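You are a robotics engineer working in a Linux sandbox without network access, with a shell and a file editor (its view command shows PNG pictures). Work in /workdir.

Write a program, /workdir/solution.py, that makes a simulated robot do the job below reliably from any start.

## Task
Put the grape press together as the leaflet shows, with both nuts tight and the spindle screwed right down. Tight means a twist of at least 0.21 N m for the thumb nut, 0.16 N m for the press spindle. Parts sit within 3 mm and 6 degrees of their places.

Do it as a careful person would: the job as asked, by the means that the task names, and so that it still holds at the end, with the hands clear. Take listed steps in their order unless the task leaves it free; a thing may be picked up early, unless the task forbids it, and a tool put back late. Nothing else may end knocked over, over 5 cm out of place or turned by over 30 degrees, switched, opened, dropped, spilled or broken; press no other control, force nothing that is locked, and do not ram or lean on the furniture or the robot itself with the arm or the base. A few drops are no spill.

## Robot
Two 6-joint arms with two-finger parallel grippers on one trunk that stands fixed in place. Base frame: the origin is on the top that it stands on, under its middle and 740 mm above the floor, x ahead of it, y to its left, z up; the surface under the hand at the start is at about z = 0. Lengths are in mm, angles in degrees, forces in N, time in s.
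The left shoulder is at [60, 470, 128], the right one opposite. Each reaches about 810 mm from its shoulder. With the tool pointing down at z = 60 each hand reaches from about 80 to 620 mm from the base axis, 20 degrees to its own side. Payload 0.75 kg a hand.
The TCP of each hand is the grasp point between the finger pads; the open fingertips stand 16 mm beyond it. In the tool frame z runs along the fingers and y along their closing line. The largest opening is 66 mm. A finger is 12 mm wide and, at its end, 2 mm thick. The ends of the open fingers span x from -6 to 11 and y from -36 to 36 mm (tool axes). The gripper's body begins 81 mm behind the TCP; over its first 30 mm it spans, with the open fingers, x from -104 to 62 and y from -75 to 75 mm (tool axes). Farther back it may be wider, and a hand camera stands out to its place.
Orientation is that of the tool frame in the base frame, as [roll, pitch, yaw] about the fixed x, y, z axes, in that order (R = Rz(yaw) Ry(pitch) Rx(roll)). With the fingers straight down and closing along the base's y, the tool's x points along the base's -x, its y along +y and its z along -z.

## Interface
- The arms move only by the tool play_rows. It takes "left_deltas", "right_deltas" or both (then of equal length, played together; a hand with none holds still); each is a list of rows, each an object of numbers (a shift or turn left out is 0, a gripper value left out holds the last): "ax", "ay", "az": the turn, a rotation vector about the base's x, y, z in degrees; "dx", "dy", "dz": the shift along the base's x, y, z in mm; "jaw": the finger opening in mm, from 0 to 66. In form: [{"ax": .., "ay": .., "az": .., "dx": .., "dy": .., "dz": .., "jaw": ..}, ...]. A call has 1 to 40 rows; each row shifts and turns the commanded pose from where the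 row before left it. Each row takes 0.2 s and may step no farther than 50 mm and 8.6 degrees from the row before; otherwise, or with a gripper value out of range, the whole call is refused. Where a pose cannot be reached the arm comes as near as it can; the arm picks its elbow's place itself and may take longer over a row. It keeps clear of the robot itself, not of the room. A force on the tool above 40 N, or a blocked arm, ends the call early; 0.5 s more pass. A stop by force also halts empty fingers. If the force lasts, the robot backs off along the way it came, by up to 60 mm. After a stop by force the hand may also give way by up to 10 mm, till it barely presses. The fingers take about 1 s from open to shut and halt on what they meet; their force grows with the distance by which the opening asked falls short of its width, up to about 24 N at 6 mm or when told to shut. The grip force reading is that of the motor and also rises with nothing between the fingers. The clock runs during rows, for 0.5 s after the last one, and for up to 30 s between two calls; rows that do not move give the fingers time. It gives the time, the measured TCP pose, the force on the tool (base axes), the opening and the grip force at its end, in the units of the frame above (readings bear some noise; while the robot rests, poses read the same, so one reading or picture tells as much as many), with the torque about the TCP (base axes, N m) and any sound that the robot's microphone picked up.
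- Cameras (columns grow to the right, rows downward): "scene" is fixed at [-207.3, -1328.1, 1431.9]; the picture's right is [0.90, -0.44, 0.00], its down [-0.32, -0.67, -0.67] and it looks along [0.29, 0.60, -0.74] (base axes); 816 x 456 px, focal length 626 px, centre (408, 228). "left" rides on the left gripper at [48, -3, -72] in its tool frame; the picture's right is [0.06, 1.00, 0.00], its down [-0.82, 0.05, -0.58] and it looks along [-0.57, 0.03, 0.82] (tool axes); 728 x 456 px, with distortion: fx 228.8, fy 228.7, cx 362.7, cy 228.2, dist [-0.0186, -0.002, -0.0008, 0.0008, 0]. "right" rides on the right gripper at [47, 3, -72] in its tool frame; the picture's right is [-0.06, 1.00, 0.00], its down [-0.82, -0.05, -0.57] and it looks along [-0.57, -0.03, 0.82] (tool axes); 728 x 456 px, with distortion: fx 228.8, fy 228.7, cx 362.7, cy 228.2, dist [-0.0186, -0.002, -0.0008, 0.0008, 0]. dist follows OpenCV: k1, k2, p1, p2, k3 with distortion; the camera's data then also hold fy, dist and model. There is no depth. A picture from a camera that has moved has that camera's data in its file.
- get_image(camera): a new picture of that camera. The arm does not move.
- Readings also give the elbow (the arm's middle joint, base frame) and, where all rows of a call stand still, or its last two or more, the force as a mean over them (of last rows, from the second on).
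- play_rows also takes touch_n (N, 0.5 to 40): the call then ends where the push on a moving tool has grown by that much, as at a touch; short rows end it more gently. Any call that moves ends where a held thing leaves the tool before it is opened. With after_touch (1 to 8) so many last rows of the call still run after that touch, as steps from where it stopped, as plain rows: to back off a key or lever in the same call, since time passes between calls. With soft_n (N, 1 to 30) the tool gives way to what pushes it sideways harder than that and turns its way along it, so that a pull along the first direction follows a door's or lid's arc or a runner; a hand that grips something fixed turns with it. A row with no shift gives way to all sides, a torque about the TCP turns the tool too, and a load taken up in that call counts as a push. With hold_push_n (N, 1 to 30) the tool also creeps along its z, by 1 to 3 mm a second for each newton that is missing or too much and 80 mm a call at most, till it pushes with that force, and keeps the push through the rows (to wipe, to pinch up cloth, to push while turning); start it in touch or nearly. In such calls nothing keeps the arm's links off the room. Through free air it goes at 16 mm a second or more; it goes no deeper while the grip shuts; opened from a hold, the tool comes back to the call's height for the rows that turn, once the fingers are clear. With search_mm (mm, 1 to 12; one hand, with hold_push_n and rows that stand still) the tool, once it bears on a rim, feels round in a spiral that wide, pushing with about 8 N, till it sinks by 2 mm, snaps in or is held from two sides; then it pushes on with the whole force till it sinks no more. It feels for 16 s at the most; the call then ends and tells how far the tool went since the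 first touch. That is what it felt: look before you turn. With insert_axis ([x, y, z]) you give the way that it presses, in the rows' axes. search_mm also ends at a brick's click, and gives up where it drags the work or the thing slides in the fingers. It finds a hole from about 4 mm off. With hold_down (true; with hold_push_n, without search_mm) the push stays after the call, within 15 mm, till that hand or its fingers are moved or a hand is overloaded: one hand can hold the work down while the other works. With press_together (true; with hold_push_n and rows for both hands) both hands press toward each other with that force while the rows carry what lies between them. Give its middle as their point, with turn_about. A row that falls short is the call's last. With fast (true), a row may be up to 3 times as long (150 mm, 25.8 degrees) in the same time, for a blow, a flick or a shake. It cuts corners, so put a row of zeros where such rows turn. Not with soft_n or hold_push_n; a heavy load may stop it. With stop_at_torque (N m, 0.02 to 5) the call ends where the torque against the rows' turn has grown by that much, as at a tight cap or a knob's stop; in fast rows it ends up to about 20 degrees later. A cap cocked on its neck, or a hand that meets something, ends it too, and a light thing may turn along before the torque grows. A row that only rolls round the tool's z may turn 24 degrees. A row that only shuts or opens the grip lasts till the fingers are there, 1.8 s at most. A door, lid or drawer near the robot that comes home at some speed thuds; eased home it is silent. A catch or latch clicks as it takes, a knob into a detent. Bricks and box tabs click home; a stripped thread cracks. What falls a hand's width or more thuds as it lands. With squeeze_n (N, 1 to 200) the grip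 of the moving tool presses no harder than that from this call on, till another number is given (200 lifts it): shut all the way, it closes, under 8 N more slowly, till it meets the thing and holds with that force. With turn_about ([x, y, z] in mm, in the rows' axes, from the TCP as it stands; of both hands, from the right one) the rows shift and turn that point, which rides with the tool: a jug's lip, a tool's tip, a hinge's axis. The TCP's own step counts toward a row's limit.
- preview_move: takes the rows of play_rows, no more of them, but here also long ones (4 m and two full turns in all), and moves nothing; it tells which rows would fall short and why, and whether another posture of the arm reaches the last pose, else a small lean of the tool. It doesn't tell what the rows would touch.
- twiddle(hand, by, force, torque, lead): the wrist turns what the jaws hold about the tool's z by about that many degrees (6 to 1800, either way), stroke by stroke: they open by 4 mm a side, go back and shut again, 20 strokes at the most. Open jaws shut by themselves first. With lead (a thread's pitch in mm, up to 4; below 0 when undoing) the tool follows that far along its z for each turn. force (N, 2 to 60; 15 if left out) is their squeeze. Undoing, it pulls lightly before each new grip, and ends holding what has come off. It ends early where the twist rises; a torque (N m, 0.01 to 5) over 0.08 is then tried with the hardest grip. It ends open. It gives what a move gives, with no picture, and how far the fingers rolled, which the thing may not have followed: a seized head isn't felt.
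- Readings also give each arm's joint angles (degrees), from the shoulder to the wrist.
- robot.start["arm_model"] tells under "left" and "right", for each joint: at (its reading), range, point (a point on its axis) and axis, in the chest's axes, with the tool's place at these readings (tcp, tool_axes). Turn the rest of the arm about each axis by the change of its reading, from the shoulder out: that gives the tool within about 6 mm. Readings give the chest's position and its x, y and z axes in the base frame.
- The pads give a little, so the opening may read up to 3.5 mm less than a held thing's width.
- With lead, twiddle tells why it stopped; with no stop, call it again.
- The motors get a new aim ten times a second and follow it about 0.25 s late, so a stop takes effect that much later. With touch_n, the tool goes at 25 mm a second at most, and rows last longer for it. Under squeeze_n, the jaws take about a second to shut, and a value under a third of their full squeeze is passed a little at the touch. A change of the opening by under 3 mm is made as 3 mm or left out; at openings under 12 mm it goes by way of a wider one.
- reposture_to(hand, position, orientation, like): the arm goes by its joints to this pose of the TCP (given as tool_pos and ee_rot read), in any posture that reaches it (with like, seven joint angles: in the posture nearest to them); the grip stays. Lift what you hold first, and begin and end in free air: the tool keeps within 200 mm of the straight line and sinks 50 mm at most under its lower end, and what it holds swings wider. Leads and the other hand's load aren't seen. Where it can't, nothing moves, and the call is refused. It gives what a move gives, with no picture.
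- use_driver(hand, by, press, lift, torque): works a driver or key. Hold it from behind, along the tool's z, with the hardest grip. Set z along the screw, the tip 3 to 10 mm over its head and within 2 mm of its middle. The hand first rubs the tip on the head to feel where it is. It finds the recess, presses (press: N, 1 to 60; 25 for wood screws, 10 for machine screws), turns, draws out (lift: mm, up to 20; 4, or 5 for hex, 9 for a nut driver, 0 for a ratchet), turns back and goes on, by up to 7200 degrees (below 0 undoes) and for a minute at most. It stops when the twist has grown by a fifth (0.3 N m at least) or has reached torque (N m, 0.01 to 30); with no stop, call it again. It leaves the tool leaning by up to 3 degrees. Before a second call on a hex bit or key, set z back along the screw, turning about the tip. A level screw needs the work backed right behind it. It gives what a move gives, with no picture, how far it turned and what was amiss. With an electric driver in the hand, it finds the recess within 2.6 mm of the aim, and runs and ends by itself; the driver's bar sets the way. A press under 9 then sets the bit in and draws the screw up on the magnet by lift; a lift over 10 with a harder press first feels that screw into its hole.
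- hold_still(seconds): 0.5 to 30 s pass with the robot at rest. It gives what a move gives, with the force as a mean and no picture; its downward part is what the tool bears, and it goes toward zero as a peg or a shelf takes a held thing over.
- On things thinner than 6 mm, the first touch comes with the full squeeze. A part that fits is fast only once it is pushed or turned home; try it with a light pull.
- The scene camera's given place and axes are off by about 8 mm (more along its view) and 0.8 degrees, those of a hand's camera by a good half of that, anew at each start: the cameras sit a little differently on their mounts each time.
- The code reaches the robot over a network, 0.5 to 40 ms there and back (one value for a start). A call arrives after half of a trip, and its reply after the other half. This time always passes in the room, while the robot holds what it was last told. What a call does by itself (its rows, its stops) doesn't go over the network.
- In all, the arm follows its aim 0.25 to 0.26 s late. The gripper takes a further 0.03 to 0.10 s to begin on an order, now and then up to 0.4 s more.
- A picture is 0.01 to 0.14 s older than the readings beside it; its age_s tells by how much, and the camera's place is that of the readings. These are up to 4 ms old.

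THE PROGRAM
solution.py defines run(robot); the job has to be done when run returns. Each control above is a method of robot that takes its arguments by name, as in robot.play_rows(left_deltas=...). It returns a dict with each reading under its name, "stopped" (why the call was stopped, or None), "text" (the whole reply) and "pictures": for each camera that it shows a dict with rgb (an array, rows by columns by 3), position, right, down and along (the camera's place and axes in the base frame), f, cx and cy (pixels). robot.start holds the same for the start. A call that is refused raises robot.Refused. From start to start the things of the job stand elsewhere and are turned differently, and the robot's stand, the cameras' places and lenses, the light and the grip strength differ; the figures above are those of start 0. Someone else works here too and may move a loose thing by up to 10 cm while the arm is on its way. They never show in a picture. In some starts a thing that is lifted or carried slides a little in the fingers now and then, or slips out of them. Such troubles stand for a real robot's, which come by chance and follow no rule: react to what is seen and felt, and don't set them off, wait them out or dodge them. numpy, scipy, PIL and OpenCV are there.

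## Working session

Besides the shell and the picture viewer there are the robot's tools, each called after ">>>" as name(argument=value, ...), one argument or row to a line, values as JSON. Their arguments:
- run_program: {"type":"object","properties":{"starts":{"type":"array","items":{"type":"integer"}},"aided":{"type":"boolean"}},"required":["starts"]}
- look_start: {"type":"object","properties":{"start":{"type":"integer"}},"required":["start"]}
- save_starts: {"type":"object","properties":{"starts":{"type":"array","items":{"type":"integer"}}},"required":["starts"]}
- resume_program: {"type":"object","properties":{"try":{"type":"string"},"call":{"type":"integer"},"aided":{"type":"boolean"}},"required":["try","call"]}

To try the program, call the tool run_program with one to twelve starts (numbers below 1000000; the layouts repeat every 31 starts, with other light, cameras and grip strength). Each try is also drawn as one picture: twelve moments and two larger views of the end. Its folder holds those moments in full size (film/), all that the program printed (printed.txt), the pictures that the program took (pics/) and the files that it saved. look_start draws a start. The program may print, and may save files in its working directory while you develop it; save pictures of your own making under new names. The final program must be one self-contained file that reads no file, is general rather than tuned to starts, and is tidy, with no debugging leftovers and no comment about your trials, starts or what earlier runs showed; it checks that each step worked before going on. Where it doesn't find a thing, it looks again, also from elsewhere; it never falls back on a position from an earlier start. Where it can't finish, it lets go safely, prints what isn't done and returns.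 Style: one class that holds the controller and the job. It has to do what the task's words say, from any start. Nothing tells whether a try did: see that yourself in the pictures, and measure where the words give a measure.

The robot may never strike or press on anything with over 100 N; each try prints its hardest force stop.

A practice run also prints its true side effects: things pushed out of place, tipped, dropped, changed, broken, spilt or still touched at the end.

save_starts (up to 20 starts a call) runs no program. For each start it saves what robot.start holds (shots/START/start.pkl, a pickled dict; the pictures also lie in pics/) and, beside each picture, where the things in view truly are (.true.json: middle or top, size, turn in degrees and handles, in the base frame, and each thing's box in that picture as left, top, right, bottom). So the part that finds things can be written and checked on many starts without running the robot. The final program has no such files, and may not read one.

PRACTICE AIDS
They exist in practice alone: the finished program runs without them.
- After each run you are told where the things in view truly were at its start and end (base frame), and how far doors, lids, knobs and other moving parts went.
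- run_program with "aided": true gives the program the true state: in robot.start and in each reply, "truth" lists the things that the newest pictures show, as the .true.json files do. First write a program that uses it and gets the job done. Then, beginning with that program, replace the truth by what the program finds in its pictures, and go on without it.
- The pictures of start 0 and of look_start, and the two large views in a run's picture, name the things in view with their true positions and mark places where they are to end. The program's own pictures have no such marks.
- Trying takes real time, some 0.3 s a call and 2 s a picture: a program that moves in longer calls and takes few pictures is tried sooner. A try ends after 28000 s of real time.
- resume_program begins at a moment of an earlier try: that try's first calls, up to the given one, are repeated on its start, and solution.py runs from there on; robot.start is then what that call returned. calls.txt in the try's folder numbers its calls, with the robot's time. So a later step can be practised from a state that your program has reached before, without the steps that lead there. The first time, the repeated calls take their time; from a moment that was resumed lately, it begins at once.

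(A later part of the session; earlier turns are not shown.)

```bash
cd /workdir/src; cat f_move.py g_look.py
```

```text
class Assembler:
    """Drives both arms, keeps track of the things on the table and does the job."""

    def __init__(self, robot):
        self.robot, self.random = robot, np.random.default_rng(1)
        self.things, self.pan = [], None
        self.unknown = [box((100, 800), (-700, 700), (0, 195)), box((640, 900), (-450, 450), (0, 270))]   # yet to be seen
        self.arms = {side: Record(side=side, outward=np.sign(pose[1, 3]), calibration=np.zeros(21), lead=LEAD.copy(),
                                  aim=None, sure=False, held=None, grip=None, parked=False, watching=False)
                     for side, pose in SHOULDER.items()}
        self.sense(robot.start)
        for arm in self.arms.values():
            picture = robot.start["pictures"][arm.side]
            camera = frame(picture["position"])
            camera[:3, :3] = Rotation.from_matrix(np.c_[picture["right"], picture["down"], picture["along"]]).as_matrix()
            arm.mount = inverse(links(arm.side, arm.joints)[2]) @ camera

    # ------------------------------------------------------------ moving

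    def sense(self, reply):
        for side, arm in self.arms.items():
            reading = frame(reply[f"{side}_tool_pos"])
            reading[:3, :3] = Rotation.from_euler("xyz", reply[f"{side}_ee_rot"], degrees=True).as_matrix()
            arm.joints, arm.gap, arm.torque = solve(side, reading), reply[f"{side}_finger_gap"], reply[f"{side}_ft_torque"]
        return reply

    def tool(self, arm, joints=None):
        return true_links(arm.side, arm.joints if joints is None else joints, arm.calibration)[2]

    def posture(self, arm, tool, give=0.0, point=PAD):
        """The joints that put the tool at this pose, or None. To reach it, it may lean by give about its point."""
        spot = carry(tool, point)
        outward = shift(*spot) @ about(2, heading(spot - SHOULDER[arm.side][:3, 3]))
        for lean in np.linspace(0, give, int(np.ceil(give / 2)) + 1):
            joints = solve(arm.side, shift(*-arm.calibration[12:15]) @ outward @ about(1, -lean) @ inverse(outward) @ tool)
            joints -= joint_errors(joints, arm.calibration)
            if joint_room(arm.side, joints) >= 0:
                return joints
        return None

    def reaching(self, arm, tool, give=0.0, point=PAD):
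        if (joints := self.posture(arm, tool, give, point)) is None:
            raise Setback("a place is out of reach")
        return joints

    def other(self, arm):
        return self.arms["left" if arm.side == "right" else "right"]

    def leads(self, arm, joints):
        heavy = arm.held is not None and arm.held.name not in ("stave", "thumb nut")
        return arm.lead + (LEAD_PER_MM + heavy * LOAD_PER_MM) * apart(links(arm.side, joints)[2], SHOULDER[arm.side])

    def idle_aim(self, arm, joints):
        """The aim that leaves the arm at rest at these joints."""
        return np.clip(joints + self.leads(arm, joints).mean(0), JOINT_LOW[arm.side] - 0.5, JOINT_HIGH[arm.side] + 0.5)

    def take_aim(self, arm):
        """Makes the commanded pose known again, by commanding the one that the arm is in. For free air only."""
        aim = self.idle_aim(arm, arm.joints)
        pose = links(arm.side, aim)[2]
        try:
            self.sense(self.robot.reposture_to(hand=arm.side, position=pose[:3, 3].tolist(), orientation=Rotation.from_matrix(
                pose[:3, :3]).as_euler("xyz", degrees=True).tolist()))
        except self.robot.Refused:
            arm.aim = aim if arm.aim is None else arm.aim
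        else:
            arm.aim, arm.sure = aim, True

    def send(self, arm, aims, jaw=None, **options):
        """Commands the jaw if it is given, then the joints to these aims, one a row; tells whether the rows ran to their end."""
        rows, command = [] if jaw is None else [{"jaw": float(jaw)}], links(arm.side, arm.aim)[2]
        for aim in aims:
            more, command = rows_between(command, links(arm.side, aim)[2])
            rows += more
        arm.aim = solve(arm.side, command)
        for first in range(0, len(rows), 40):
            reply = self.sense(self.robot.play_rows(**{f"{arm.side}_deltas": rows[first:first + 40]}, **options))
            if reply["stopped"] or "out of reach" in reply["text"]:
                arm.aim, arm.sure = arm.joints.copy(), False
                return False
        return True

    def play(self, arm, path, learn=False, rest=False, **options):
        """Takes the joints along a path. Each joint's aim leads it by its friction and by its sag.

        With learn the leads are bettered by how far the joints fall short; with rest the arm is kept from creeping on."""
        resting, aims, way = arm.joints.copy(), [arm.aim], np.zeros(6)
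        for joints in path:
            go, (back, on) = np.abs(joints - resting) > SMALLEST_TURN, self.leads(arm, joints)
            way[go], resting[go] = np.sign(joints - resting)[go], joints[go]
            aims.append(np.where(go, joints + np.where(way > 0, on, back), aims[-1]))
        ran = self.send(arm, aims[1:] + rest * [aims[-1], aims[-1], self.idle_aim(arm, resting)], **options)
        if ran and learn:
            lesson = np.array([way < 0, way > 0]) * np.clip(resting - arm.joints, -1, 1)
            arm.lead = LEAD + np.clip(0.9 * (arm.lead - LEAD) + 0.45 * lesson, -1.5, 1.5)
        return ran

    def relax(self, arm):
        """Stops pressing on what the hand touches."""
        self.send(arm, [self.idle_aim(arm, arm.joints)])

    def paced(self, arm, start, goal, step):
        """The shares of a way, one for each row, at so many mm a row, with a gentle start and end."""
        tools = links(arm.side, np.linspace(start, goal, 9))[2]
        moves = twist(inverse(tools[:-1]) @ tools[1:])
        count = int(np.ceil(max(length(moves[:, :3]).sum() / step, length(moves[:, 3:]).sum() / 7, 1)))
        if count < 3:
            return np.linspace(0, 1, count + 1)[1:]
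        return np.r_[np.linspace(0.5 / count, 1 - 0.5 / count, count), 1 - 0.12 / count, 1]

    def glide(self, arm, goal, step=12.0, rest=False):
        """Moves the tool in a straight line to these joints."""
        ends = links(arm.side, [arm.joints, goal])[2]
        return self.play(arm, [solve(arm.side, between(*ends, share)) for share in self.paced(arm, arm.joints, goal, step)], rest=rest)

    def spare_wrist(self, arm, joints, point, slack):
        """The joints, but with wrist joints left alone that are within slack, since they move in jerks.

        The first three joints make up for it at the tool's point."""
        spared = np.where((np.abs(joints - arm.joints) < slack) & (np.arange(6) > 2), arm.joints, joints)
        for _ in range(3):
            spots = carry(self.tool(arm, spared + 0.01 * np.eye(4, 6, -1)), point)
            spared[:3] += np.linalg.solve((spots[1:] - spots[0]).T / 0.01, carry(self.tool(arm, joints), point) - spots[0])
        return spared if joint_room(arm.side, spared) > -0.6 else joints

    def settle(self, arm, joints, tolerance=1.5, point=PAD):
        for _ in range(4):
            goal = self.spare_wrist(arm, joints, point, 1.0)
            if (goal[3:] == arm.joints[3:]).all() and length(
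                    carry(self.tool(arm, goal), point) - carry(self.tool(arm), point)) < tolerance:
                break
            self.play(arm, [goal], learn=True)

    def set_jaw(self, arm, opening, **options):
        if abs(opening - arm.gap) > 2:
            self.sense(self.robot.play_rows(**{f"{arm.side}_deltas": [{"jaw": float(opening)}]}, **options))

    # ------------------------------------------------------------ keeping clear

    def solids(self, without=()):
        return [solid for thing in self.things if not thing.lost and all(thing is not other for other in without)
                for solid in placed(thing.pose, thing.shape.solids)]

    def obstacles(self, arm, without=()):
        """All but the table that the arm has to keep clear of. The wall on the left stands beyond the parts."""
        wall = max([590] + [carry(thing.pose, thing.shape.edges[:, :3])[:, 1].max() + 45 for thing in self.things])
        return (self.solids([*without, arm.held]) + ROBOT + self.unknown + [box((-400, 1200), (wall, 1000), (0, 1200))])

    def other_arm(self, arm):
        other = self.other(arm)
        elbow, _, tool = true_links(other.side, other.joints, other.calibration)
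        return [box((-40, 340), (-40, 40), (-40, 40), elbow)] + placed(tool, hand_solids(other.gap))

    def clearance(self, arm, joints, solids):
        elbow, _, tool = true_links(arm.side, joints, arm.calibration)
        balls = hand_balls(round(arm.gap))
        if arm.held:
            balls = np.vstack([balls, skin(placed(arm.grip, arm.held.shape.solids))])
        return np.minimum(room(tool, balls, solids), room(elbow, FOREARM_BALLS, solids))

    def route(self, arm, goal):
        """Postures through which the arm gets to these joints with room to spare, or None."""
        solids, start = self.obstacles(arm) + self.other_arm(arm), arm.joints
        ends = self.tool(arm, np.array([start, goal]))[:, :3, 3]
        spare = self.clearance(arm, np.array([start, goal]), solids) - 1.5
        checked = {}

        def free(a, b):
            if (key := (a.tobytes(), b.tobytes())) not in checked:
                path = np.linspace(a, b, len(self.paced(arm, a, b, 14)) * 3 // 2 + 2)
                away = length(self.tool(arm, path)[:, None, :3, 3] - ends)
                needed = np.minimum((spare + 0.2 * away).min(1), 24)
                checked[key] = all((self.clearance(arm, path[k::4], solids) >= needed[k::4]).all() for k in (2, 0, 1, 3)
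                                   if k < len(path))
            return checked[key]

        def raised(joints, angle):
            return np.clip(joints + angle * np.array([0, -1, 0, 0, 0.5, 0]), JOINT_LOW[arm.side], JOINT_HIGH[arm.side])

        def detours():
            for up, down in sorted(product((0, 6, 12, 20, 30, 42), repeat=2), key=sum):
                yield [raised(joints, angle) for joints, angle in ((start, up), (goal, down)) if angle]
            for _ in range(150):
                yield [raised(joints + self.random.normal(size=6) * (6, 6, 12, 0, 10, 15), self.random.uniform(0, 35))
                       for joints in (start, goal)]

        for vias in detours():
            stops = [start, *vias, goal]
            legs = list(zip(stops, stops[1:]))
            if all(free(a, b) for a, b in legs[::2] + legs[1::2]):
                return stops
        return None

    def travel(self, arm, goal):
        """Goes through free air to these joints, after the other arm has made way."""
        if not (self.other(arm).parked or self.other(arm).watching or arm.watching):
            self.park(self.other(arm))
        if not arm.sure:
            self.take_aim(arm)
        stops = self.route(arm, goal)
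        if stops is None:
            raise Setback("no free way for the arm")
        arm.parked = False
        path = [a + share * (b - a) for a, b in zip(stops, stops[1:]) for share in self.paced(arm, a, b, 32)]
        if not self.play(arm, path, learn=True):
            raise Setback("the arm was stopped on its way")

    def park(self, arm):
        arm.parked = True
        try:
            self.travel(arm, self.posture(arm, shift(290, 420 * arm.outward, 300) @ pointing(-15 * arm.outward)))
        except Setback:
            arm.parked = False
            raise
        arm.parked = True

    # ------------------------------------------------------------ seeing

    def snap(self, arm):
        picture = self.robot.get_image(camera=arm.side)["pictures"][arm.side]
        return Record(arm=arm, picture=picture, joints=arm.joints, gap=arm.gap)

    def view(self, shot):
        arm, tool = shot.arm, self.tool(shot.arm, shot.joints)
        return make_view(shot.picture, tool @ arm.mount @ frame(arm.calibration[15:18], arm.calibration[18:]), tool, shot.gap)

    def vantage(self, arm, target, distance, swing=0, lean=0, roll=0):
        """Joints from which the camera sees the target, as near to the asked side, lean and roll as can be."""
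        facing = heading(np.subtract(target[:2], SHOULDER[arm.side][:2, 3])) + swing
        solids = self.obstacles(arm)
        trials = product((0, 10, -10, 20, -20, 32, -32, 44), (0, 45, -45, 90, -90), (0, 40, 80, 130))
        for more, turn, back in sorted(trials, key=lambda trial: np.abs(trial) @ (1, 0.2, 0.3)):
            joints = self.posture(arm, camera_on(target, distance + back, pointing(facing + turn, lean + more) @ about(2, roll)))
            if joints is not None and self.clearance(arm, joints, solids) > 25:
                return joints
        raise Setback("no place to look from")

    def look_at(self, arm, target, distance, **stance):
        self.travel(arm, self.vantage(arm, np.array(target, float), distance, **stance))
        return self.snap(arm)

    def survey(self, arm, y):
        """Pictures of a strip of the table on this arm's side."""
        shots = []
        for x in (90, 260, 430, 590):
            with suppress(Setback):
                swing = -heading((x - 60, arm.outward * (y - 470)))
                shots.append(self.look_at(arm, (x, arm.outward * y, 0), 400, swing=swing, lean=(x - 260) / 20))
        return shots

    def calibrate(self, shots):
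        """Works out how the arms and their cameras are truly bent, from the fingertips and from views of the pan."""
        mounts, sightings, pan = {side: arm.mount for side, arm in self.arms.items()}, [], None

        def update():
            nonlocal pan
            calibrations, pan = calibrated(mounts, sightings)
            for side, arm in self.arms.items():
                arm.calibration = calibrations[side]

        def learn(shot, known):
            view = self.view(shot)
            guesses = [pan] if known else likely_places(view, PAN, 3 if pan is None else 1)
            if pan is not None:
                guesses = [shift(*guess[:3, 3]) @ level(shift(*-pan[:3, 3]) @ pan) for guess in guesses]
            result = max((best_fit(view, PAN, guess, LOOSE, 20) for guess in guesses), key=merit, default=NO_FIT)
            if result.match < 0.55 or result.share < 0.45:
                return False
            sightings.append((shot.arm.side, shot.joints, *sighting(view, result)))
            update()
            return True

        for arm in self.arms.values():
            best = NO_FIT
            for shot in (shot for shot in shots if shot.arm is arm and best.match < 0.85):
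                view = self.view(shot)
                view.free[:] = True
                result = best_fit(view, finger_shape(shot.gap), self.tool(arm, shot.joints), (6, 6, 6, 0.3, 0.3, 0.3), 60, enough=0.9)
                if result.match > best.match:
                    best, seen = result, sighting(view, result)
            if best.match > 0.5:
                sightings.append((arm.side, None, *seen))
        of_fingers, useful = len(sightings), []
        for arm in self.arms.values():
            good = []
            for swing, lean, roll, distance in PAN_VIEWS:
                with suppress(Setback):
                    middle = (340, -30) if pan is None else pan[:2, 3]
                    shot = self.look_at(arm, (*middle, RING_TOP), distance, swing=swing, lean=lean, roll=roll)
                    good += [shot] * learn(shot, len(good) > 2)
                if len(good) == 8:
                    break
            if len(good) < 4:
                raise Setback("the pan was not found")
            useful += good
        if turn := right_way_round(map(self.view, useful), pan):
            pan = pan @ about(2, turn)
            sightings[of_fingers:] = [(shot.arm.side, shot.joints, *sighting(view, best_fit(view, PAN, pan, LOOSE, 6)))
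                                      for shot in useful for view in [self.view(shot)]]
            update()
        self.pan = self.add("pan", PAN, pan)

    def add(self, name, own, pose, base=None):
        self.things.append(Record(name=name, shape=own, pose=pose, base=base, firm=base is not None, rest=np.eye(4), lost=False))
        return self.things[-1]

    def relocate(self, thing, pose):
        """Moves a thing in the mind, with all that stands on it."""
        change = pose @ inverse(thing.pose)
        for member in self.things:
            if member is thing or member.base is thing:
                member.pose = change @ member.pose

    def behold(self, view, thing, doubt=3.0, tries=4, others=()):
        """Fits a thing that stands on the table, with all that is firm on it; gives the fit, or None if it is not seen."""
        members = [member for member in self.things if member is thing or member.base is thing and member.firm]
        ground = thing.pose @ inverse(thing.rest)
        own = joined([(member.shape, inverse(ground) @ member.pose) for member in members])
        tipping = 5.0 if thing.shape is SPINDLE else max(0.7, doubt / 8)
        result = best_fit(view, own, level(ground), (doubt, doubt, max(2.5, doubt / 2), tipping, tipping, doubt / 2), tries,
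                          self.solids(members) + list(others))
        if result.match < (0.42 if thing.shape is SPINDLE else 0.52) or result.share < 0.12:
            return None
        result.pose = result.pose @ thing.rest
        return result

    def observe(self, view, thing, doubt=3.0, tries=4):
        if result := self.behold(view, thing, doubt, tries):
            self.relocate(thing, result.pose)
        return result

    def stand_by(self, arm, spot):
        """Has the other hand's camera watch this spot from the side."""
        watcher = self.other(arm)
        facing, solids = heading(spot - SHOULDER[watcher.side][:3, 3]), self.obstacles(watcher) + self.other_arm(watcher)
        points = spot + 30 * np.array(list(product((-1, 1), repeat=3)))
        stances = []
        for swing, lean, distance in product(range(-75, 76, 15), (35, 45, 55, 65), (250, 290, 330)):
            tool = camera_on(spot, distance, pointing(facing + swing, lean))
            joints = self.posture(watcher, tool)
            if joints is not None and self.clearance(watcher, joints, solids) > 29:
                blind = hidden(carry(tool, (48, 0, -72)), points, self.other_arm(watcher)).mean()
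                stances.append((100 * blind + abs(swing) / 6 + abs(lean - 55) / 3 + distance / 8, joints))
        watcher.watching = True
        for _, joints in sorted(stances, key=lambda stance: stance[0])[:4]:
            with suppress(Setback):
                return self.travel(watcher, joints)
        watcher.watching = False

    def candidates(self, shots, own, others):
        results = [best_fit(view, own, guess, (15, 15, 3, 1, 1, 10), 3, others)
                   for view in map(self.view, shots) for guess in likely_places(view, own, 3, others)]
        chosen = []
        for result in sorted(results, key=merit, reverse=True):
            if merit(result) > 0.25 and all(apart(result.pose, other.pose) > 20 for other in chosen):
                chosen.append(result)
        return chosen

    def nearest_arm(self, pose):
        return self.arms["left" if pose[1, 3] > 0 else "right"]

    def outlooks(self, arm, first):
        """Sets of pictures in which to search: the first ones, then strips of the table, from this arm's side on."""
        yield from first
        for side, y in product((arm, self.other(arm)), (330, 140, 520)):
            yield self.survey(side, y)

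    def confirm(self, own, guess, others):
        """Looks closely at a shape that seems to be on the table; gives its pose if it is there."""
        distance = 240 + 0.6 * np.ptp(own.edges[:, :3], axis=0).max()
        with suppress(Setback):
            view = self.view(self.look_at(self.nearest_arm(guess), carry(guess, (0, 0, own.patch[1])), distance))
            guesses = [guess] + [place for place in likely_places(view, own, 3, others) if apart(place, guess) < 60]
            result = max((best_fit(view, own, place, (10, 10, 3, 2, 2, 10), 5, others) for place in guesses), key=merit)
            if merit(result) > (0.5 if own is LYING_SPINDLE else 0.6) and abs(result.pose[2, 3]) < 9:
                return result.pose
        return None

    def find(self, arm, looks, first, without=()):
        """Finds one of these shapes on the table, most likely on this arm's side; gives the shape and its pose."""
        others = self.solids(without)
        for shots in self.outlooks(arm, first):
            found = [(merit(result) + 0.1 * (self.nearest_arm(result.pose) is arm), own, result.pose)
                     for own in looks for result in self.candidates(shots, own, others)]
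            for _, own, guess in sorted(found, key=lambda item: -item[0])[:3]:
                if (pose := self.confirm(own, guess, others)) is not None:
                    return own, pose
        return None, None
```

```bash
cd /workdir/src; cat h_handle.py
```

```text
    # ------------------------------------------------------------ planning a grasp

    def headroom(self, thing, pose, depth):
        """How far a thing has to be over this pose to be well clear of all around it."""
        rises = np.arange(depth + 22, depth + 130, 8.0)
        free = room(np.array([shift(z=rise) @ pose for rise in rises]), skin(thing.shape.solids), self.solids([thing])) > 14
        return rises[free.argmax()] if free.any() else rises[-1]

    def effort(self, arm, tool, width, depth, rise, solids):
        """How awkward it is to have the tool here, to draw it back and to lift it; infinite if it cannot be done."""
        poses = [tool, shift(z=depth + 8) @ tool, tool @ shift(z=-30), shift(z=rise) @ tool]
        postures = []
        for pose, give in zip(poses, (0, 0, 4, (rise - depth) / 7)):
            postures.append(self.posture(arm, pose, give))
            if postures[-1] is None:
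                return np.inf
        balls, postures = hand_balls(width + 8), np.array(postures)
        poses = np.array(poses + [tool @ shift(z=-15), shift(z=rise / 2) @ tool])
        space = min(room(poses, balls, solids, table=False).min(), room(tool, balls[balls[:, 2] < -20], []),
                    room(links(arm.side, postures)[0], FOREARM_BALLS, solids).min() - 8)
        if space < 1.5 or room(tool, balls, []) < 0:
            return np.inf
        strain = max(0, 14 - joint_room(arm.side, postures[:2]).min()) / 6 + abs(postures[0, 3]) / 60 + abs(postures[0, 5]) / 200
        return strain + max(0, 10 - space) / 2.5

    def efforts(self, thing, pose, depth=0.0, steepest=90, arms=None):
        """For each arm and grasp that can have the thing at this pose: the least effort and the thing's turn for it."""
        table, rise = {}, self.headroom(thing, pose, depth)
        for arm in arms or self.arms.values():
            solids = self.obstacles(arm, [thing])
            solids = [solid for solid in solids if gaps(pose[None, :3, 3], [solid], 400)[0] < 400]
            for number, hold in enumerate(thing.shape.grasps if apart(pose, SHOULDER[arm.side]) < 860 else ()):
                if abs(hold.lean) <= steepest:
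                    turns = np.arange(0, 360, thing.shape.period or 15)
                    costs = [self.effort(arm, pose @ about(2, turn) @ hold.pose, hold.width, depth, rise, solids) for turn in turns]
                    if min(costs) < np.inf:
                        table[arm.side, number] = min(costs) + hold.cost / 2, turns[np.argmin(costs)]
        return table

    def pair(self, thing, picks, places, place):
        """The easiest way to take the thing to a place with one grasp, or None."""
        key = min(picks.keys() & places.keys(), key=lambda key: picks[key][0] + places[key][0], default=None)
        if key is None:
            return None
        hold, (first, turn), (second, final) = thing.shape.grasps[key[1]], picks[key], places[key]
        return Record(arm=self.arms[key[0]], thing=thing, hold=about(2, turn) @ hold.pose, width=hold.width, cost=first + second,
                      place=target(place.base, place.seat @ about(2, final - turn), place.depth), placing=second)

    def grounded(self, thing):
        """The thing's pose, but right on the table if that is where it lies."""
        ground = thing.pose @ inverse(thing.rest)
        return level(ground) @ thing.rest if thing.base is None and abs(ground[2, 3]) < 9 and tilt(ground) < 6 else thing.pose

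    def picks(self, thing):
        return self.efforts(thing, self.grounded(thing), 0 if thing.base is None else 22)

    def places(self, thing, place):
        return self.efforts(thing, seat_of(place), place.depth, place.steepest)

    def resting_places(self, thing, sides):
        """Places where the thing can be put down for a while in reach of these arms, the best first."""
        if thing.shape is STAVE:
            slots = [target(rack, slot, 19.5) for rack in self.named("rack") for slot in SLOTS]
            slots = [slot for slot in slots if all(other is thing or apart(other.pose, seat_of(slot)) > 15 for other in self.named("stave"))]
            return sorted(slots, key=lambda slot: apart(seat_of(slot), thing.pose))
        yaws = np.arange(0, 360 if thing.shape is SPINDLE else thing.shape.period or 1, 45)
        spots = [(x, y) for x, y in product(range(170, 520, 30), range(-510, 451, 30))
                 if all(240 < length(np.subtract((x, y), SHOULDER[side][:2, 3])) < 680 for side in sides)]
        poses = np.array([shift(x, y) @ about(2, yaw) @ looks_of(thing.shape)[0].rest for (x, y), yaw in product(spots, yaws)])
        space = room(poses, skin(thing.shape.solids)[::3], self.solids([thing]) + ROBOT, table=False)
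        reach = np.max([np.abs(length(poses[:, :2, 3] - SHOULDER[side][:2, 3]) - 420) for side in sides], axis=0)
        order = np.argsort(reach / 6 - np.minimum(space, 60) + self.random.uniform(0, 15, len(poses)))
        return [target(None, pose, 0) for pose in poses[order[space[order] > 22][:40]]]

    def stopover(self, thing, picks, places, place):
        """A plan that sets the thing down where a second grasp can take it on to its place."""
        sides, plans = {side for side, _ in picks} | {side for side, _ in places}, []
        for stop in self.resting_places(thing, sides) if picks and places else ():
            there = self.efforts(thing, seat_of(stop), stop.depth, arms=[self.arms[side] for side in sides])
            first, second = self.pair(thing, picks, there, stop), self.pair(thing, there, places, place)
            if first and second:
                first.cost += second.cost
                plans.append(first)
            if len(plans) == 4:
                break
        return min(plans, key=lambda plan: plan.cost, default=None)

    # ------------------------------------------------------------ taking hold and letting go

    def inspect(self, arm, thing, tool):
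        """Looks at a thing from just behind where the tool is or will be; tells whether the thing is there."""
        spot, turn, solids = carry(tool, PAD), shift(*-tool[:3, 3]) @ tool, self.obstacles(arm)
        for distance in np.arange(140, 260, 20) + 0.25 * np.ptp(thing.shape.edges[:, :3], axis=0).max():
            joints = self.posture(arm, camera_on(spot, distance, turn), 14)
            if joints is not None and self.clearance(arm, joints, solids) > 14:
                break
        else:
            joints = self.vantage(arm, spot, 220)
        self.travel(arm, joints)
        view = self.view(self.snap(arm))
        if thing.base is None:
            return self.observe(view, thing, 8, 10)
        if not self.observe(view, thing.base, 3 if thing.base is self.pan else 8, 8) and thing.base is not self.pan:
            return False
        return self.behold_member(view, thing)

    def behold_member(self, view, thing):
        """Fits a thing that stands in or on another, and may not be right down; tells whether it is seen."""
        results = [(best_fit(view, thing.shape, shift(z=rise) @ thing.pose, (1, 1, 1 + rise / 7, 2, 2, 2), 4, self.solids([thing])), rise)
                   for rise in (0, 6, 13)]
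        result, _ = max(results, key=lambda item: item[0].match - 0.06 * (item[1] > 0))
        if result.match > 0.42:
            thing.pose = result.pose
        return result.match > 0.42

    def backed_off(self, arm, tool, thing):
        """The joints with the tool drawn back along itself till the fingers are clear of the thing."""
        poses = np.array([tool @ shift(z=-back) for back in range(20, 70, 6)])
        free = room(poses, hand_balls(round(arm.gap)), placed(thing.pose, thing.shape.solids), table=False) > 11
        for pose in poses[free.argmax() if free.any() else -1::-1]:
            if (joints := self.posture(arm, pose, 10)) is not None:
                return joints
        raise Setback("the hand cannot draw back")

    def approach(self, arm, thing, hold, width):
        """Brings the open fingers to just short of the thing."""
        tool, solids = thing.pose @ hold, self.obstacles(arm, [thing])
        self.set_jaw(arm, next((width + more for more in (18, 14, 11) if room(tool, hand_balls(width + more), solids, table=False) > 4
                                and room(self.grounded(thing) @ hold, hand_balls(width + more), []) > 0.5), width + 8))
        before = self.backed_off(arm, tool, thing)
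        self.travel(arm, before)
        self.settle(arm, before, 2.0)

    def last_look(self, arm, thing):
        """Tells whether the thing is still before the fingers, and betters its pose."""
        result = best_fit(self.view(self.snap(arm)), thing.shape, thing.pose, (1.5, 1.5, 1, 0.7, 0.7, 1.5), 6, self.solids([thing]),
                          enough=0.55)
        if there := result.match > 0.42:
            thing.pose = result.pose
        return there

    def reach_round(self, arm, thing, hold):
        """Puts the open fingers round the thing; gives the joints that they came from."""
        tool, before = thing.pose @ hold, arm.joints
        goal = self.reaching(arm, tool, 3)
        self.glide(arm, goal, 8)
        self.settle(arm, goal, 1.3)
        if length(carry(self.tool(arm), PAD) - carry(tool, PAD)) > 4.5:
            self.glide(arm, before)
            raise Setback(f"the fingers did not get round the {thing.name}")
        return before

    def holds(self, arm):
        return arm.width - 5.5 < arm.gap < arm.width + 4

    def pick(self, plan):
        arm, thing, expected = plan.arm, plan.thing, plan.thing.pose
        for _ in range(2):
            if not self.inspect(arm, thing, thing.pose @ plan.hold):
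                self.search(thing)
            if apart(thing.pose, expected) > 15 or length(twist(inverse(expected) @ thing.pose)[3:]) > 12:
                raise Setback(f"the {thing.name} has moved")
            self.approach(arm, thing, plan.hold, plan.width)
            if self.last_look(arm, thing):
                break
        before = self.reach_round(arm, thing, plan.hold)
        off = twist(shift(*-PAD) @ inverse(self.tool(arm)) @ thing.pose @ plan.hold @ shift(*PAD))
        arm.width = plan.width
        self.relax(arm)
        self.set_jaw(arm, 0)
        if not self.holds(arm):
            self.set_jaw(arm, min(plan.width + 10, WIDE))
            self.glide(arm, before)
            raise Setback(f"the grip on the {thing.name} failed")
        rise = self.headroom(thing, thing.pose, 0 if thing.base is None else 22)
        off *= (1, 0, 1, thing.shape is SPINDLE, 1, 0)
        arm.grip = arm.first_grip = shift(*PAD) @ frame(off[:3], off[3:]) @ shift(*-PAD) @ inverse(plan.hold)
        arm.held, thing.base = thing, None
        start = self.tool(arm) @ arm.grip
        if not self.glide(arm, self.carrying(arm, start, rise, rise / 4), 9):
            raise Setback(f"the {thing.name} did not come free")

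    def release(self, arm):
        thing = arm.held
        thing.pose = self.tool(arm) @ arm.grip
        self.relax(arm)
        self.set_jaw(arm, arm.width + 8)
        arm.held = None
        self.glide(arm, self.backed_off(arm, self.tool(arm), thing), 8)

    # ------------------------------------------------------------ putting a part in its place

    def carrying(self, arm, pose, height, give=3.0):
        """The joints that have the held thing so high over this pose."""
        joints = self.posture(arm, shift(z=height) @ pose @ inverse(arm.grip), give, arm.grip[:3, 3])
        if joints is None:
            raise Setback(f"the place for the {arm.held.name} is out of reach")
        return joints

    def in_hand(self, arm, view):
        """Fits the held thing in the hand's own picture."""
        tool, thing = self.tool(arm), arm.held
        spread = np.array((2, 0.8, 1.5, 5 if thing.name in ("spindle", "hoop") else 1.5, 3, 1.5))
        pivot, others = inverse(arm.first_grip) @ shift(*PAD), self.solids([thing])
        result = best_fit(view, thing.shape, tool @ arm.first_grip, spread, 4, others, pivot)
        if result.match < 0.62:
            slid = best_fit(view, thing.shape, tool @ arm.grip, spread * (3, 1, 4, 2, 3, 1), 25, others, pivot)
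            if slid.match > result.match + 0.1:
                result, arm.first_grip = slid, inverse(tool) @ slid.pose
        if result.match < 0.35:
            result = Record(pose=tool @ arm.grip, frame=tool @ arm.grip @ pivot, doubt=np.diag(np.square(2 * spread)))
        return result

    def sight(self, arm, base):
        """Sees how the held thing sits in the fingers and where its base is; tells whether the base was seen."""
        if not self.holds(arm):
            raise Setback(f"the {arm.held.name} slipped out of the fingers")
        view, thing, watcher = self.view(self.snap(arm)), arm.held, self.other(arm)
        part = self.in_hand(arm, view)
        thing.pose = part.pose
        own = base and (self.observe(view, base) or self.observe(view, base, 10, 20))
        if base and watcher.watching:
            view, hand = self.view(self.snap(watcher)), self.other_arm(watcher)
            if again := self.behold(view, base, 12, 12, hand):
                own = own or Record(pose=base.pose, frame=base.pose, doubt=np.diag(np.square((6, 6, 4, 1, 1, 1))))
                change = again.pose @ inverse(base.pose)
                seen = best_fit(view, thing.shape, change @ thing.pose, (8, 8, 8, 8, 8, 8), 20,
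                                placed(change, self.solids([thing]) + hand))
                if seen.match > 0.5:
                    thing.pose, pose = fused(part, own, seen, again)
                    self.relocate(base, pose)
        arm.grip = inverse(self.tool(arm)) @ thing.pose
        return base is None or own is not None

    def dip_per_mm(self, arm):
        return np.degrees(1 / apart(self.tool(arm) @ arm.grip, SHOULDER[arm.side]))

    def line_up(self, arm, joints):
        """Gets the held thing a few mm over where these joints have it, so that the shoulder alone can dip it there.

        Gives the joints at the end of that dip."""
        tip = arm.grip[:3, 3]
        for attempt in range(12):
            goal = self.spare_wrist(arm, joints, tip, 1.0 if attempt < 3 else 2.5)
            dipped, hover = arm.joints.copy(), goal.copy()
            dipped[1], height = goal[1], (goal[1] - arm.joints[1]) / self.dip_per_mm(arm)
            miss = apart(self.tool(arm, dipped) @ arm.grip, self.tool(arm, goal) @ arm.grip)
            if (goal[3:] == arm.joints[3:]).all() and miss < 0.45 + 0.04 * attempt and 1 < height < 14:
                break
            hover[1] = arm.joints[1] if 3 < height < 12 else goal[1] - 7 * self.dip_per_mm(arm)
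            self.play(arm, [hover], learn=True)
        return goal

    def dip(self, arm, angle):
        """Turns the shoulder alone."""
        goal = arm.joints.copy()
        goal[1] = angle
        return self.play(arm, np.linspace(arm.joints, goal, 5)[1:])

    def height_over(self, arm, place):
        return (self.tool(arm) @ arm.grip)[2, 3] - seat_of(place)[2, 3]

    def enter(self, arm, place):
        """Lines the held thing up over its seat by sight and dips it, again and again, until it goes in."""
        for attempt in range(14):
            stray = self.random.normal(size=2) * np.clip(0.3 * (attempt - 1), 0, 1.5)
            if attempt == 2:
                self.stand_by(arm, carry(seat_of(place), (0, 0, place.depth)))
            for _ in range(3):
                before = self.tool(arm)
                self.sight(arm, place.base)
                goal = self.line_up(arm, self.carrying(arm, shift(*stray) @ seat_of(place), place.depth))
                change = twist(inverse(before @ arm.grip) @ self.tool(arm) @ arm.grip)
                if length(change[:2]) < 4 and length(change[3:]) < 2:
                    break
            for push in (7, 12):
                self.dip(arm, goal[1] + push * self.dip_per_mm(arm))
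                if self.height_over(arm, place) < place.depth - 4.5:
                    return
            self.dip(arm, goal[1] - 7 * self.dip_per_mm(arm))
        raise Setback(f"the {arm.held.name} does not go in")

    def press_home(self, arm, place):
        for push in (3, 9):
            start = self.tool(arm) @ arm.grip
            goal = self.carrying(arm, shift(*start[:2, 3] - seat_of(place)[:2, 3]) @ seat_of(place), -push, 6)
            self.glide(arm, self.spare_wrist(arm, goal, arm.grip[:3, 3], 1.2), 5)
            if self.height_over(arm, place) < 1.5:
                break

    def hover(self, arm, place):
        """Carries the held thing to just over its place."""
        rise = self.headroom(arm.held, seat_of(place), place.depth)
        give = (rise - place.depth) / 5 + 3
        self.travel(arm, self.carrying(arm, seat_of(place), rise, give))
        if not self.sight(arm, place.base):
            place.base.lost = True
            raise Setback(f"the {place.base.name} is not where it was")
        if rise > place.depth + 30:
            self.settle(arm, self.carrying(arm, seat_of(place), rise, give), 2.0, arm.grip[:3, 3])
        self.glide(arm, self.carrying(arm, seat_of(place), place.depth + 9, 5), 9)

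    def put(self, arm, place):
        thing = arm.held
        self.hover(arm, place)
        if place.depth:
            self.enter(arm, place)
        self.press_home(arm, place)
        self.release(arm)
        self.other(arm).watching = False
        thing.base, thing.firm, thing.pose = place.base, False, seat_of(place)
        if place.base is None:
            thing.rest = looks_of(thing.shape)[0].rest
```

```bash
cd /workdir/src; cat i_screw.py j_job.py; cat s1.py s2.py
```

```text
    # ------------------------------------------------------------ screwing

    def stance(self, thing):
        """The arm, the least leaning turn of its tool and the lean with which it can roll over the thing."""
        spot = carry(thing.pose, (0, 0, thing.shape.thread.grip))
        arms = sorted(self.arms.values(), key=lambda arm: apart(thing.pose, SHOULDER[arm.side]))
        for lean, arm in product(range(0, 40, 2), arms):
            turn = pointing(heading(spot - SHOULDER[arm.side][:3, 3]), lean)
            postures = [self.posture(arm, shift(*spot) @ turn @ shift(*-TIPS) @ shift(z=-back))
                        for back in (0, thing.shape.thread.lift + 8)]
            if all(joints is not None for joints in postures) and postures[0][2] > 52 - lean / 2:
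                return arm, turn, lean
        raise Setback(f"the {thing.name} is out of reach")

    def rolled(self, aim, angle, step=8.3):
        """Aims that turn the wrist alone to this angle."""
        return list(np.linspace(aim, np.r_[aim[:5], angle], int(abs(angle - aim[5]) / step) + 2)[1:])

    def wrist_twist(self, arm):
        return np.dot(arm.torque, -links(arm.side, arm.joints)[2][:3, 2])

    def height_on_thread(self, thing):
        return (inverse(self.pan.pose) @ thing.pose)[2, 3] - thing.shape.thread.seat

    def gauge(self, arm, thing):
        """Sees how far down a thing is on its thread, and how it is turned."""
        view = self.view(self.snap(arm))
        self.observe(view, self.pan, 2)
        turns = (0, -15, 15, -35, 35, -60, 60, 90) if thing.shape.period else (0,)
        for turn in turns:
            result = best_fit(view, thing.shape, thing.pose @ about(2, turn), (0.5, 0.5, 3, 0.7, 0.7, 10), 5, self.solids([thing]), enough=0.6)
            if result.match > 0.45:
                change = twist(inverse(thing.pose) @ result.pose)
                thing.pose = thing.pose @ frame((0, 0, change[2]), (0, 0, change[5]))
                return
        raise Setback(f"the {thing.name} is not seen on its thread")

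    def steady(self, arm, joints, slack):
        """Gets the fingertips to where these joints have them, in height to within slack; tells whether it did."""
        for _ in range(10):
            tips = carry(self.tool(arm), TIPS)
            off = tips - carry(self.tool(arm, joints), TIPS)
            goal = self.spare_wrist(arm, joints, TIPS, 1.5)
            if length(off[:2]) < 2.8 and abs(joints[5] - arm.joints[5]) < 8:
                if abs(off[2]) < slack:
                    return True
                goal = arm.joints.copy()
                goal[2] += np.degrees(off[2] / length(tips[:2] - links(arm.side, goal)[0][:2, 3]))
            self.play(arm, [goal if joint_room(arm.side, goal) > 0 else joints], learn=True, rest=True)
        return False

    def take_turn(self, arm, thing, turn, first, look):
        """Lets go of a thing that is being screwed and gets ready for a new grip, with the wrist rolled back to about first."""
        thread = thing.shape.thread

        def joints(back):
            rolls = np.arange(first, first + max(thing.shape.period, 1), 2)
            roll = rolls[np.abs((turn @ about(2, rolls))[:, :3, 1] @ thing.pose[:3, 1]).argmin()]
            spot = carry(thing.pose, (0, 0, thread.grip - np.clip(self.height_on_thread(thing) / 2, 0, 2.5)))
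            return self.reaching(arm, shift(*spot) @ turn @ about(2, roll) @ shift(*-TIPS) @ shift(z=-back), 4)

        if thread.lift:
            lifted = np.r_[joints(thread.lift)[:5], arm.joints[5]]
            self.play(arm, list(np.linspace(arm.joints, lifted, 4)[1:]) + [lifted] + self.rolled(lifted, joints(0)[5]), jaw=thread.opening)
        else:
            self.send(arm, self.rolled(arm.aim, joints(0)[5]), jaw=thread.opening)
        if look:
            self.gauge(arm, thing)
        if thread.lift:
            self.steady(arm, joints(thread.lift), 6)
            self.glide(arm, joints(0), 8, rest=True)
        if not self.steady(arm, joints(0), thread.slack + np.clip(self.height_on_thread(thing) / 3, 0, 1.5)):
            raise Setback(f"the fingers did not get round the {thing.name}")

    def wind(self, arm, thing, angle, step, **options):
        """Grips the thing and turns it on till the wrist is at this angle; tells whether nothing stopped it."""
        before = arm.joints[5]
        ran = self.send(arm, self.rolled(arm.aim, angle, step), jaw=0, **options)
        turned = (arm.joints[5] - before) * self.holds(arm)
        thing.pose = thing.pose @ frame((0, 0, -turned / 360 * thing.shape.thread.pitch), (0, 0, -turned))
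        return ran

    def tighten(self, arm, thing):
        """Turns on in small steps; tells whether the twist got high enough, or so high that the fingers slip."""
        twists, thread = [0], thing.shape.thread
        for _ in range(6):
            self.wind(arm, thing, arm.aim[5] + 3.5, 2)
            twists.append(self.wrist_twist(arm))
            if not self.holds(arm):
                break
            if twists[-1] > thread.tight + 0.16 or thread.tight + 0.07 < twists[-2] > twists[-1] - 0.02:
                return True
        return False

    def screw_down(self, thing):
        thread = thing.shape.thread
        arm, turn, lean = self.stance(thing)
        swing = 90 if thing.shape.period else 115 if lean < 10 else np.degrees(np.arcsin(0.16 / np.sin(np.radians(lean))))
        hold = inverse(thing.pose) @ shift(*carry(thing.pose, (0, 0, thread.grip))) @ turn @ shift(*-TIPS)
        self.inspect(arm, thing, thing.pose @ hold)
        self.approach(arm, thing, hold, thread.width)
        self.gauge(arm, thing)
        arm.width, middle, unseen = thread.width, arm.joints[5], np.inf
        if not thread.lift:
            self.glide(arm, self.reaching(arm, thing.pose @ hold, 4), 8, rest=True)
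        for _ in range(int(thread.turns * 180 / swing) + 12):
            self.take_turn(arm, thing, turn, -swing - thing.shape.period / 6, look := unseen > 400)
            ran = self.wind(arm, thing, middle + swing, 8.3 if self.height_on_thread(thing) > 2.5 else 6, stop_at_torque=0.17 + lean / 600)
            unseen = (0 if look else unseen) + (2 * swing if self.holds(arm) else np.inf)
            if not ran:
                self.relax(arm)
                self.take_turn(arm, thing, turn, -10 - thing.shape.period / 2, True)
                thing.firm = self.height_on_thread(thing) < 2.5 and self.tighten(arm, thing)
                if thing.firm:
                    break
        self.relax(arm)
        self.set_jaw(arm, thread.opening)
        self.glide(arm, self.backed_off(arm, self.tool(arm), thing), 8)
        if not thing.firm:
            raise Setback(f"the {thing.name} does not screw down")

    # ------------------------------------------------------------ the job

    def stock_rack(self, rack):
        """Sees which of the rack's staves still stand in it; the others are lost."""
        view = self.view(self.look_at(self.nearest_arm(rack.pose), carry(rack.pose, (0, 0, 60)), 270))
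        self.observe(view, rack)
        for stave in self.named("stave"):
            if stave.base is rack and not self.behold_member(view, stave):
                stave.base, stave.firm, stave.lost = None, False, True

    def search(self, thing):
        """Finds a thing again that was moved or has fallen."""
        if thing is self.pan:
            return self.find_pan_again()
        if thing.base is not None and thing.base is not self.pan and not thing.lost:
            self.search(thing.base)
            return self.stock_rack(thing.base)
        members = [member for member in self.things if member.base is thing]
        looks = looks_of(thing.shape)
        if members:
            looks = [at_rest(joined([(member.shape, inverse(thing.pose) @ member.pose) for member in [thing] + members]),
                             np.eye(4), 360, thing.shape.patch)]
        arm, thing.lost = self.nearest_arm(thing.pose), True
        near = ([self.look_at(arm, (*thing.pose[:2, 3], 0), 380, swing=swing)] for swing in (0, 50))
        own, pose = self.find(arm, looks, near, members)
        if own is None:
            raise Setback(f"the {thing.name} was not found")
        turn = heading((inverse(thing.pose) @ pose @ own.rest)[:, 0])
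        alike = about(2, wrapped(turn, own.period or 1) - turn) if own is thing.shape else np.eye(4)
        self.relocate(thing, pose @ own.rest @ alike)
        thing.base, thing.rest, thing.lost = None, own.rest, False

    def rise(self, arm):
        """Takes the hand out of a tight spot."""
        if self.clearance(arm, arm.joints, self.obstacles(arm)) < 12:
            tool = self.tool(arm)
            for way in (50, 35, 20):
                if (joints := self.posture(arm, shift(z=way) @ tool if arm.held else tool @ shift(z=-way), 8)) is not None:
                    self.glide(arm, joints, 8)
                    break

    def set_aside(self, arm):
        """Puts down what the hand holds."""
        thing, options = arm.held, []
        thing.pose = self.tool(arm) @ arm.grip
        for place in self.resting_places(thing, [arm.side])[:15]:
            rise, solids = self.headroom(thing, seat_of(place), place.depth), self.obstacles(arm)
            for turn in range(0, 360, thing.shape.period or 15):
                tool = seat_of(place) @ about(2, turn) @ inverse(arm.grip)
                options.append((self.effort(arm, tool, arm.width, place.depth, rise, solids) + len(options) / 50,
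                                target(place.base, place.seat @ about(2, turn), place.depth)))
        cost, place = min(options, key=lambda option: option[0], default=(np.inf, None))
        if cost == np.inf:
            raise Setback(f"there is no place to put the {thing.name} down")
        self.put(arm, place)

    def recover(self):
        """After a setback: frees the hands and finds what is lost."""
        for arm in self.arms.values():
            arm.watching = False
            if arm.held and not self.holds(arm):
                arm.held.pose, arm.held.lost, arm.held = self.tool(arm) @ arm.grip, True, None
            self.rise(arm)
        for arm in self.arms.values():
            if arm.held:
                self.set_aside(arm)
        for thing in self.things:
            if thing.lost:
                self.set_jaw(self.nearest_arm(thing.pose), WIDE)
                self.search(thing)

    def take_stock(self):
        """Clears the hands from the middle, calibrates the arms and finds all the parts."""
        for arm in self.arms.values():
            self.take_aim(arm)
            self.play(arm, np.linspace(arm.joints, arm.joints + (0, -7, 0, 0, 4, 0), 4)[1:])
        for arm in self.arms.values():
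            arm.shots = self.survey(arm, 330)
        shots = [shot for arm in self.arms.values() for shot in arm.shots]
        self.calibrate(shots)
        leaflets = self.candidates(shots[2::4] + shots[3::4], LEAFLET, self.solids())
        self.unknown[0] = box((100, 800), (-700, 700), (0, 100))
        if leaflets and leaflets[0].match > 0.75:
            self.add("leaflet", LEAFLET, leaflets[0].pose)
            del self.unknown[1]
        for side, name, own in STOCK:
            arm = self.arms[side]
            look, pose = self.find(arm, [FULL_RACK] if own is RACK else looks_of(own), (arm.shots, self.other(arm).shots))
            if look is None:
                raise Setback(f"the {name} was not found")
            thing = self.add(name, own, pose @ look.rest)
            thing.rest = look.rest
            for slot in SLOTS if own is RACK else ():
                self.add("stave", STAVE, pose @ slot, thing)
        del self.unknown[0]

    def named(self, name):
        return [thing for thing in self.things if thing.name == name]

    def find_pan_again(self):
        old, arm = level(self.pan.pose), self.nearest_arm(self.pan.pose)
        for swing, distance in ((0, 320), (40, 380), (-40, 420)):
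            view = self.view(self.look_at(arm, carry(old, (0, 0, RING_TOP)), distance, swing=swing, lean=10))
            guesses = [shift(*guess[:2, 3] - old[:2, 3]) @ old @ about(2, turn)
                       for guess in likely_places(view, PAN, 1) + [old] for turn in (0, -8, 8, -15, 15)]
            result = max((best_fit(view, PAN, guess, (10, 10, 3, 1, 1, 8), 4, self.solids([self.pan])) for guess in guesses), key=merit)
            if merit(result) > 0.55:
                self.pan.lost = False
                return self.relocate(self.pan, result.pose @ about(2, right_way_round([view], result.pose)))
        raise Setback("the pan was not seen again")

    def bring(self, thing, place):
        """Picks the thing up for this place, by way of a stopover if need be; gives the plan."""
        for _ in range(3):
            picks, places = self.picks(thing), self.places(thing, place)
            plan = self.pair(thing, picks, places, place) or self.stopover(thing, picks, places, place)
            if plan is None:
                break
            self.pick(plan)
            if plan.place.base is self.pan:
                return plan
            self.put(plan.arm, plan.place)
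        raise Setback(f"no grasp takes the {thing.name} to its place")

    def fit_part(self, name, seat, depth):
        self.finish(self.bring(self.named(name)[0], target(self.pan, seat, depth)))

    def finish(self, plan):
        """Puts the held part in its place and makes sure that it sits there."""
        self.put(plan.arm, plan.place)
        seen = self.inspect(plan.arm, plan.thing, self.tool(plan.arm))
        off = inverse(seat_of(plan.place)) @ plan.thing.pose
        if not seen or length(off[:3, 3]) > 3.5 or tilt(off) > 4:
            raise Setback(f"the {plan.thing.name} does not sit in its place")
        plan.thing.pose, plan.thing.firm = seat_of(plan.place), True

    def next_stave(self):
        """The plan for the stave that had best go in next: the hard pockets first, with an eye to all the others."""
        staves = [stave for stave in self.named("stave") if stave.base is not self.pan]
        pockets = [target(self.pan, about(2, 30 * k) @ shift(POCKET_RADIUS, 0, FLOOR) @ about(2, 90), RING_TOP - FLOOR) for k in range(12)]
        pockets = [pocket for pocket in pockets if all(stave.base is not self.pan or apart(stave.pose, seat_of(pocket)) > 15
                                                       for stave in self.named("stave"))]
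        picks, places = [self.picks(stave) for stave in staves], [self.places(staves[0], pocket) for pocket in pockets]
        plans = [[self.pair(stave, own, there, pocket) for there, pocket in zip(places, pockets)] for stave, own in zip(staves, picks)]
        costs = [[plan.cost if plan else 40 for plan in row] for row in plans]
        chosen = [plans[row][column] for row, column in zip(*linear_sum_assignment(costs)) if plans[row][column]]
        if not chosen:
            return self.stopover(staves[0], picks[0], places[0], pockets[0])
        return max(chosen, key=lambda plan: 2 * plan.placing - plan.cost + 3 * (not plan.arm.parked)
                   + 6 * (abs(plan.place.seat[1, 3]) < 1))

    def fit_stave(self):
        plan = self.next_stave()
        self.pick(plan)
        if plan.place.base is self.pan:
            self.finish(plan)
        else:
            self.put(plan.arm, plan.place)

    def fitted(self, name):
        return all(thing.base is self.pan and thing.firm for thing in self.named(name))

    def work(self, steps):
        """Does the steps in their order, each till its parts are fitted."""
        setbacks, shaken = 0, False
        while shaken or (step := next((step for name, step in steps if not self.fitted(name)), None)):
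            try:
                self.recover() if shaken else step()
                shaken = False
            except Setback as setback:
                print(f"Setback: {setback}.")
                setbacks, shaken = setbacks + 1, True
                if setbacks > MOST_SETBACKS:
                    raise
MOST_SETBACKS = 5
def script(d):
    d.take_stock(); d.mark('stock'); CUR.n = 1
    quick = abs(d.pan.pose[1, 3] + 115) < 12 and abs(d.pan.pose[0, 3] - 382) < 15 and abs(heading(d.pan.pose[:, 0]) + 95) < 4
    steps = [('drain board', lambda: d.fit_part('drain board', shift(z=FLOOR), 14)), ('stave', d.fit_stave),
             ('hoop', lambda: d.fit_part('hoop', shift(z=100) @ about(2, 15), 14)),
             ('pressing plate', lambda: d.fit_part('pressing plate', shift(z=57.3), 10 if quick else 61)),
             ('beam', lambda: d.fit_part('beam', shift(z=POST_TOP), STUD_TOP - POST_TOP))]
    d.work(steps[:1] + steps[3:] if quick else steps)
def script(d):
    sp = d.named('spindle')[0]; sp.pose = sp.pose @ shift(z=2); sp.rest = SPINDLE_REST
    plan = d.bring(sp, target(d.pan, shift(z=139.5), 38.5)); d.mark('spindle held'); d.put(plan.arm, plan.place); d.mark('spindle on'); d.scene('pan')
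    d.screw_down(sp); d.mark('spindle'); d.scene('pan')
```

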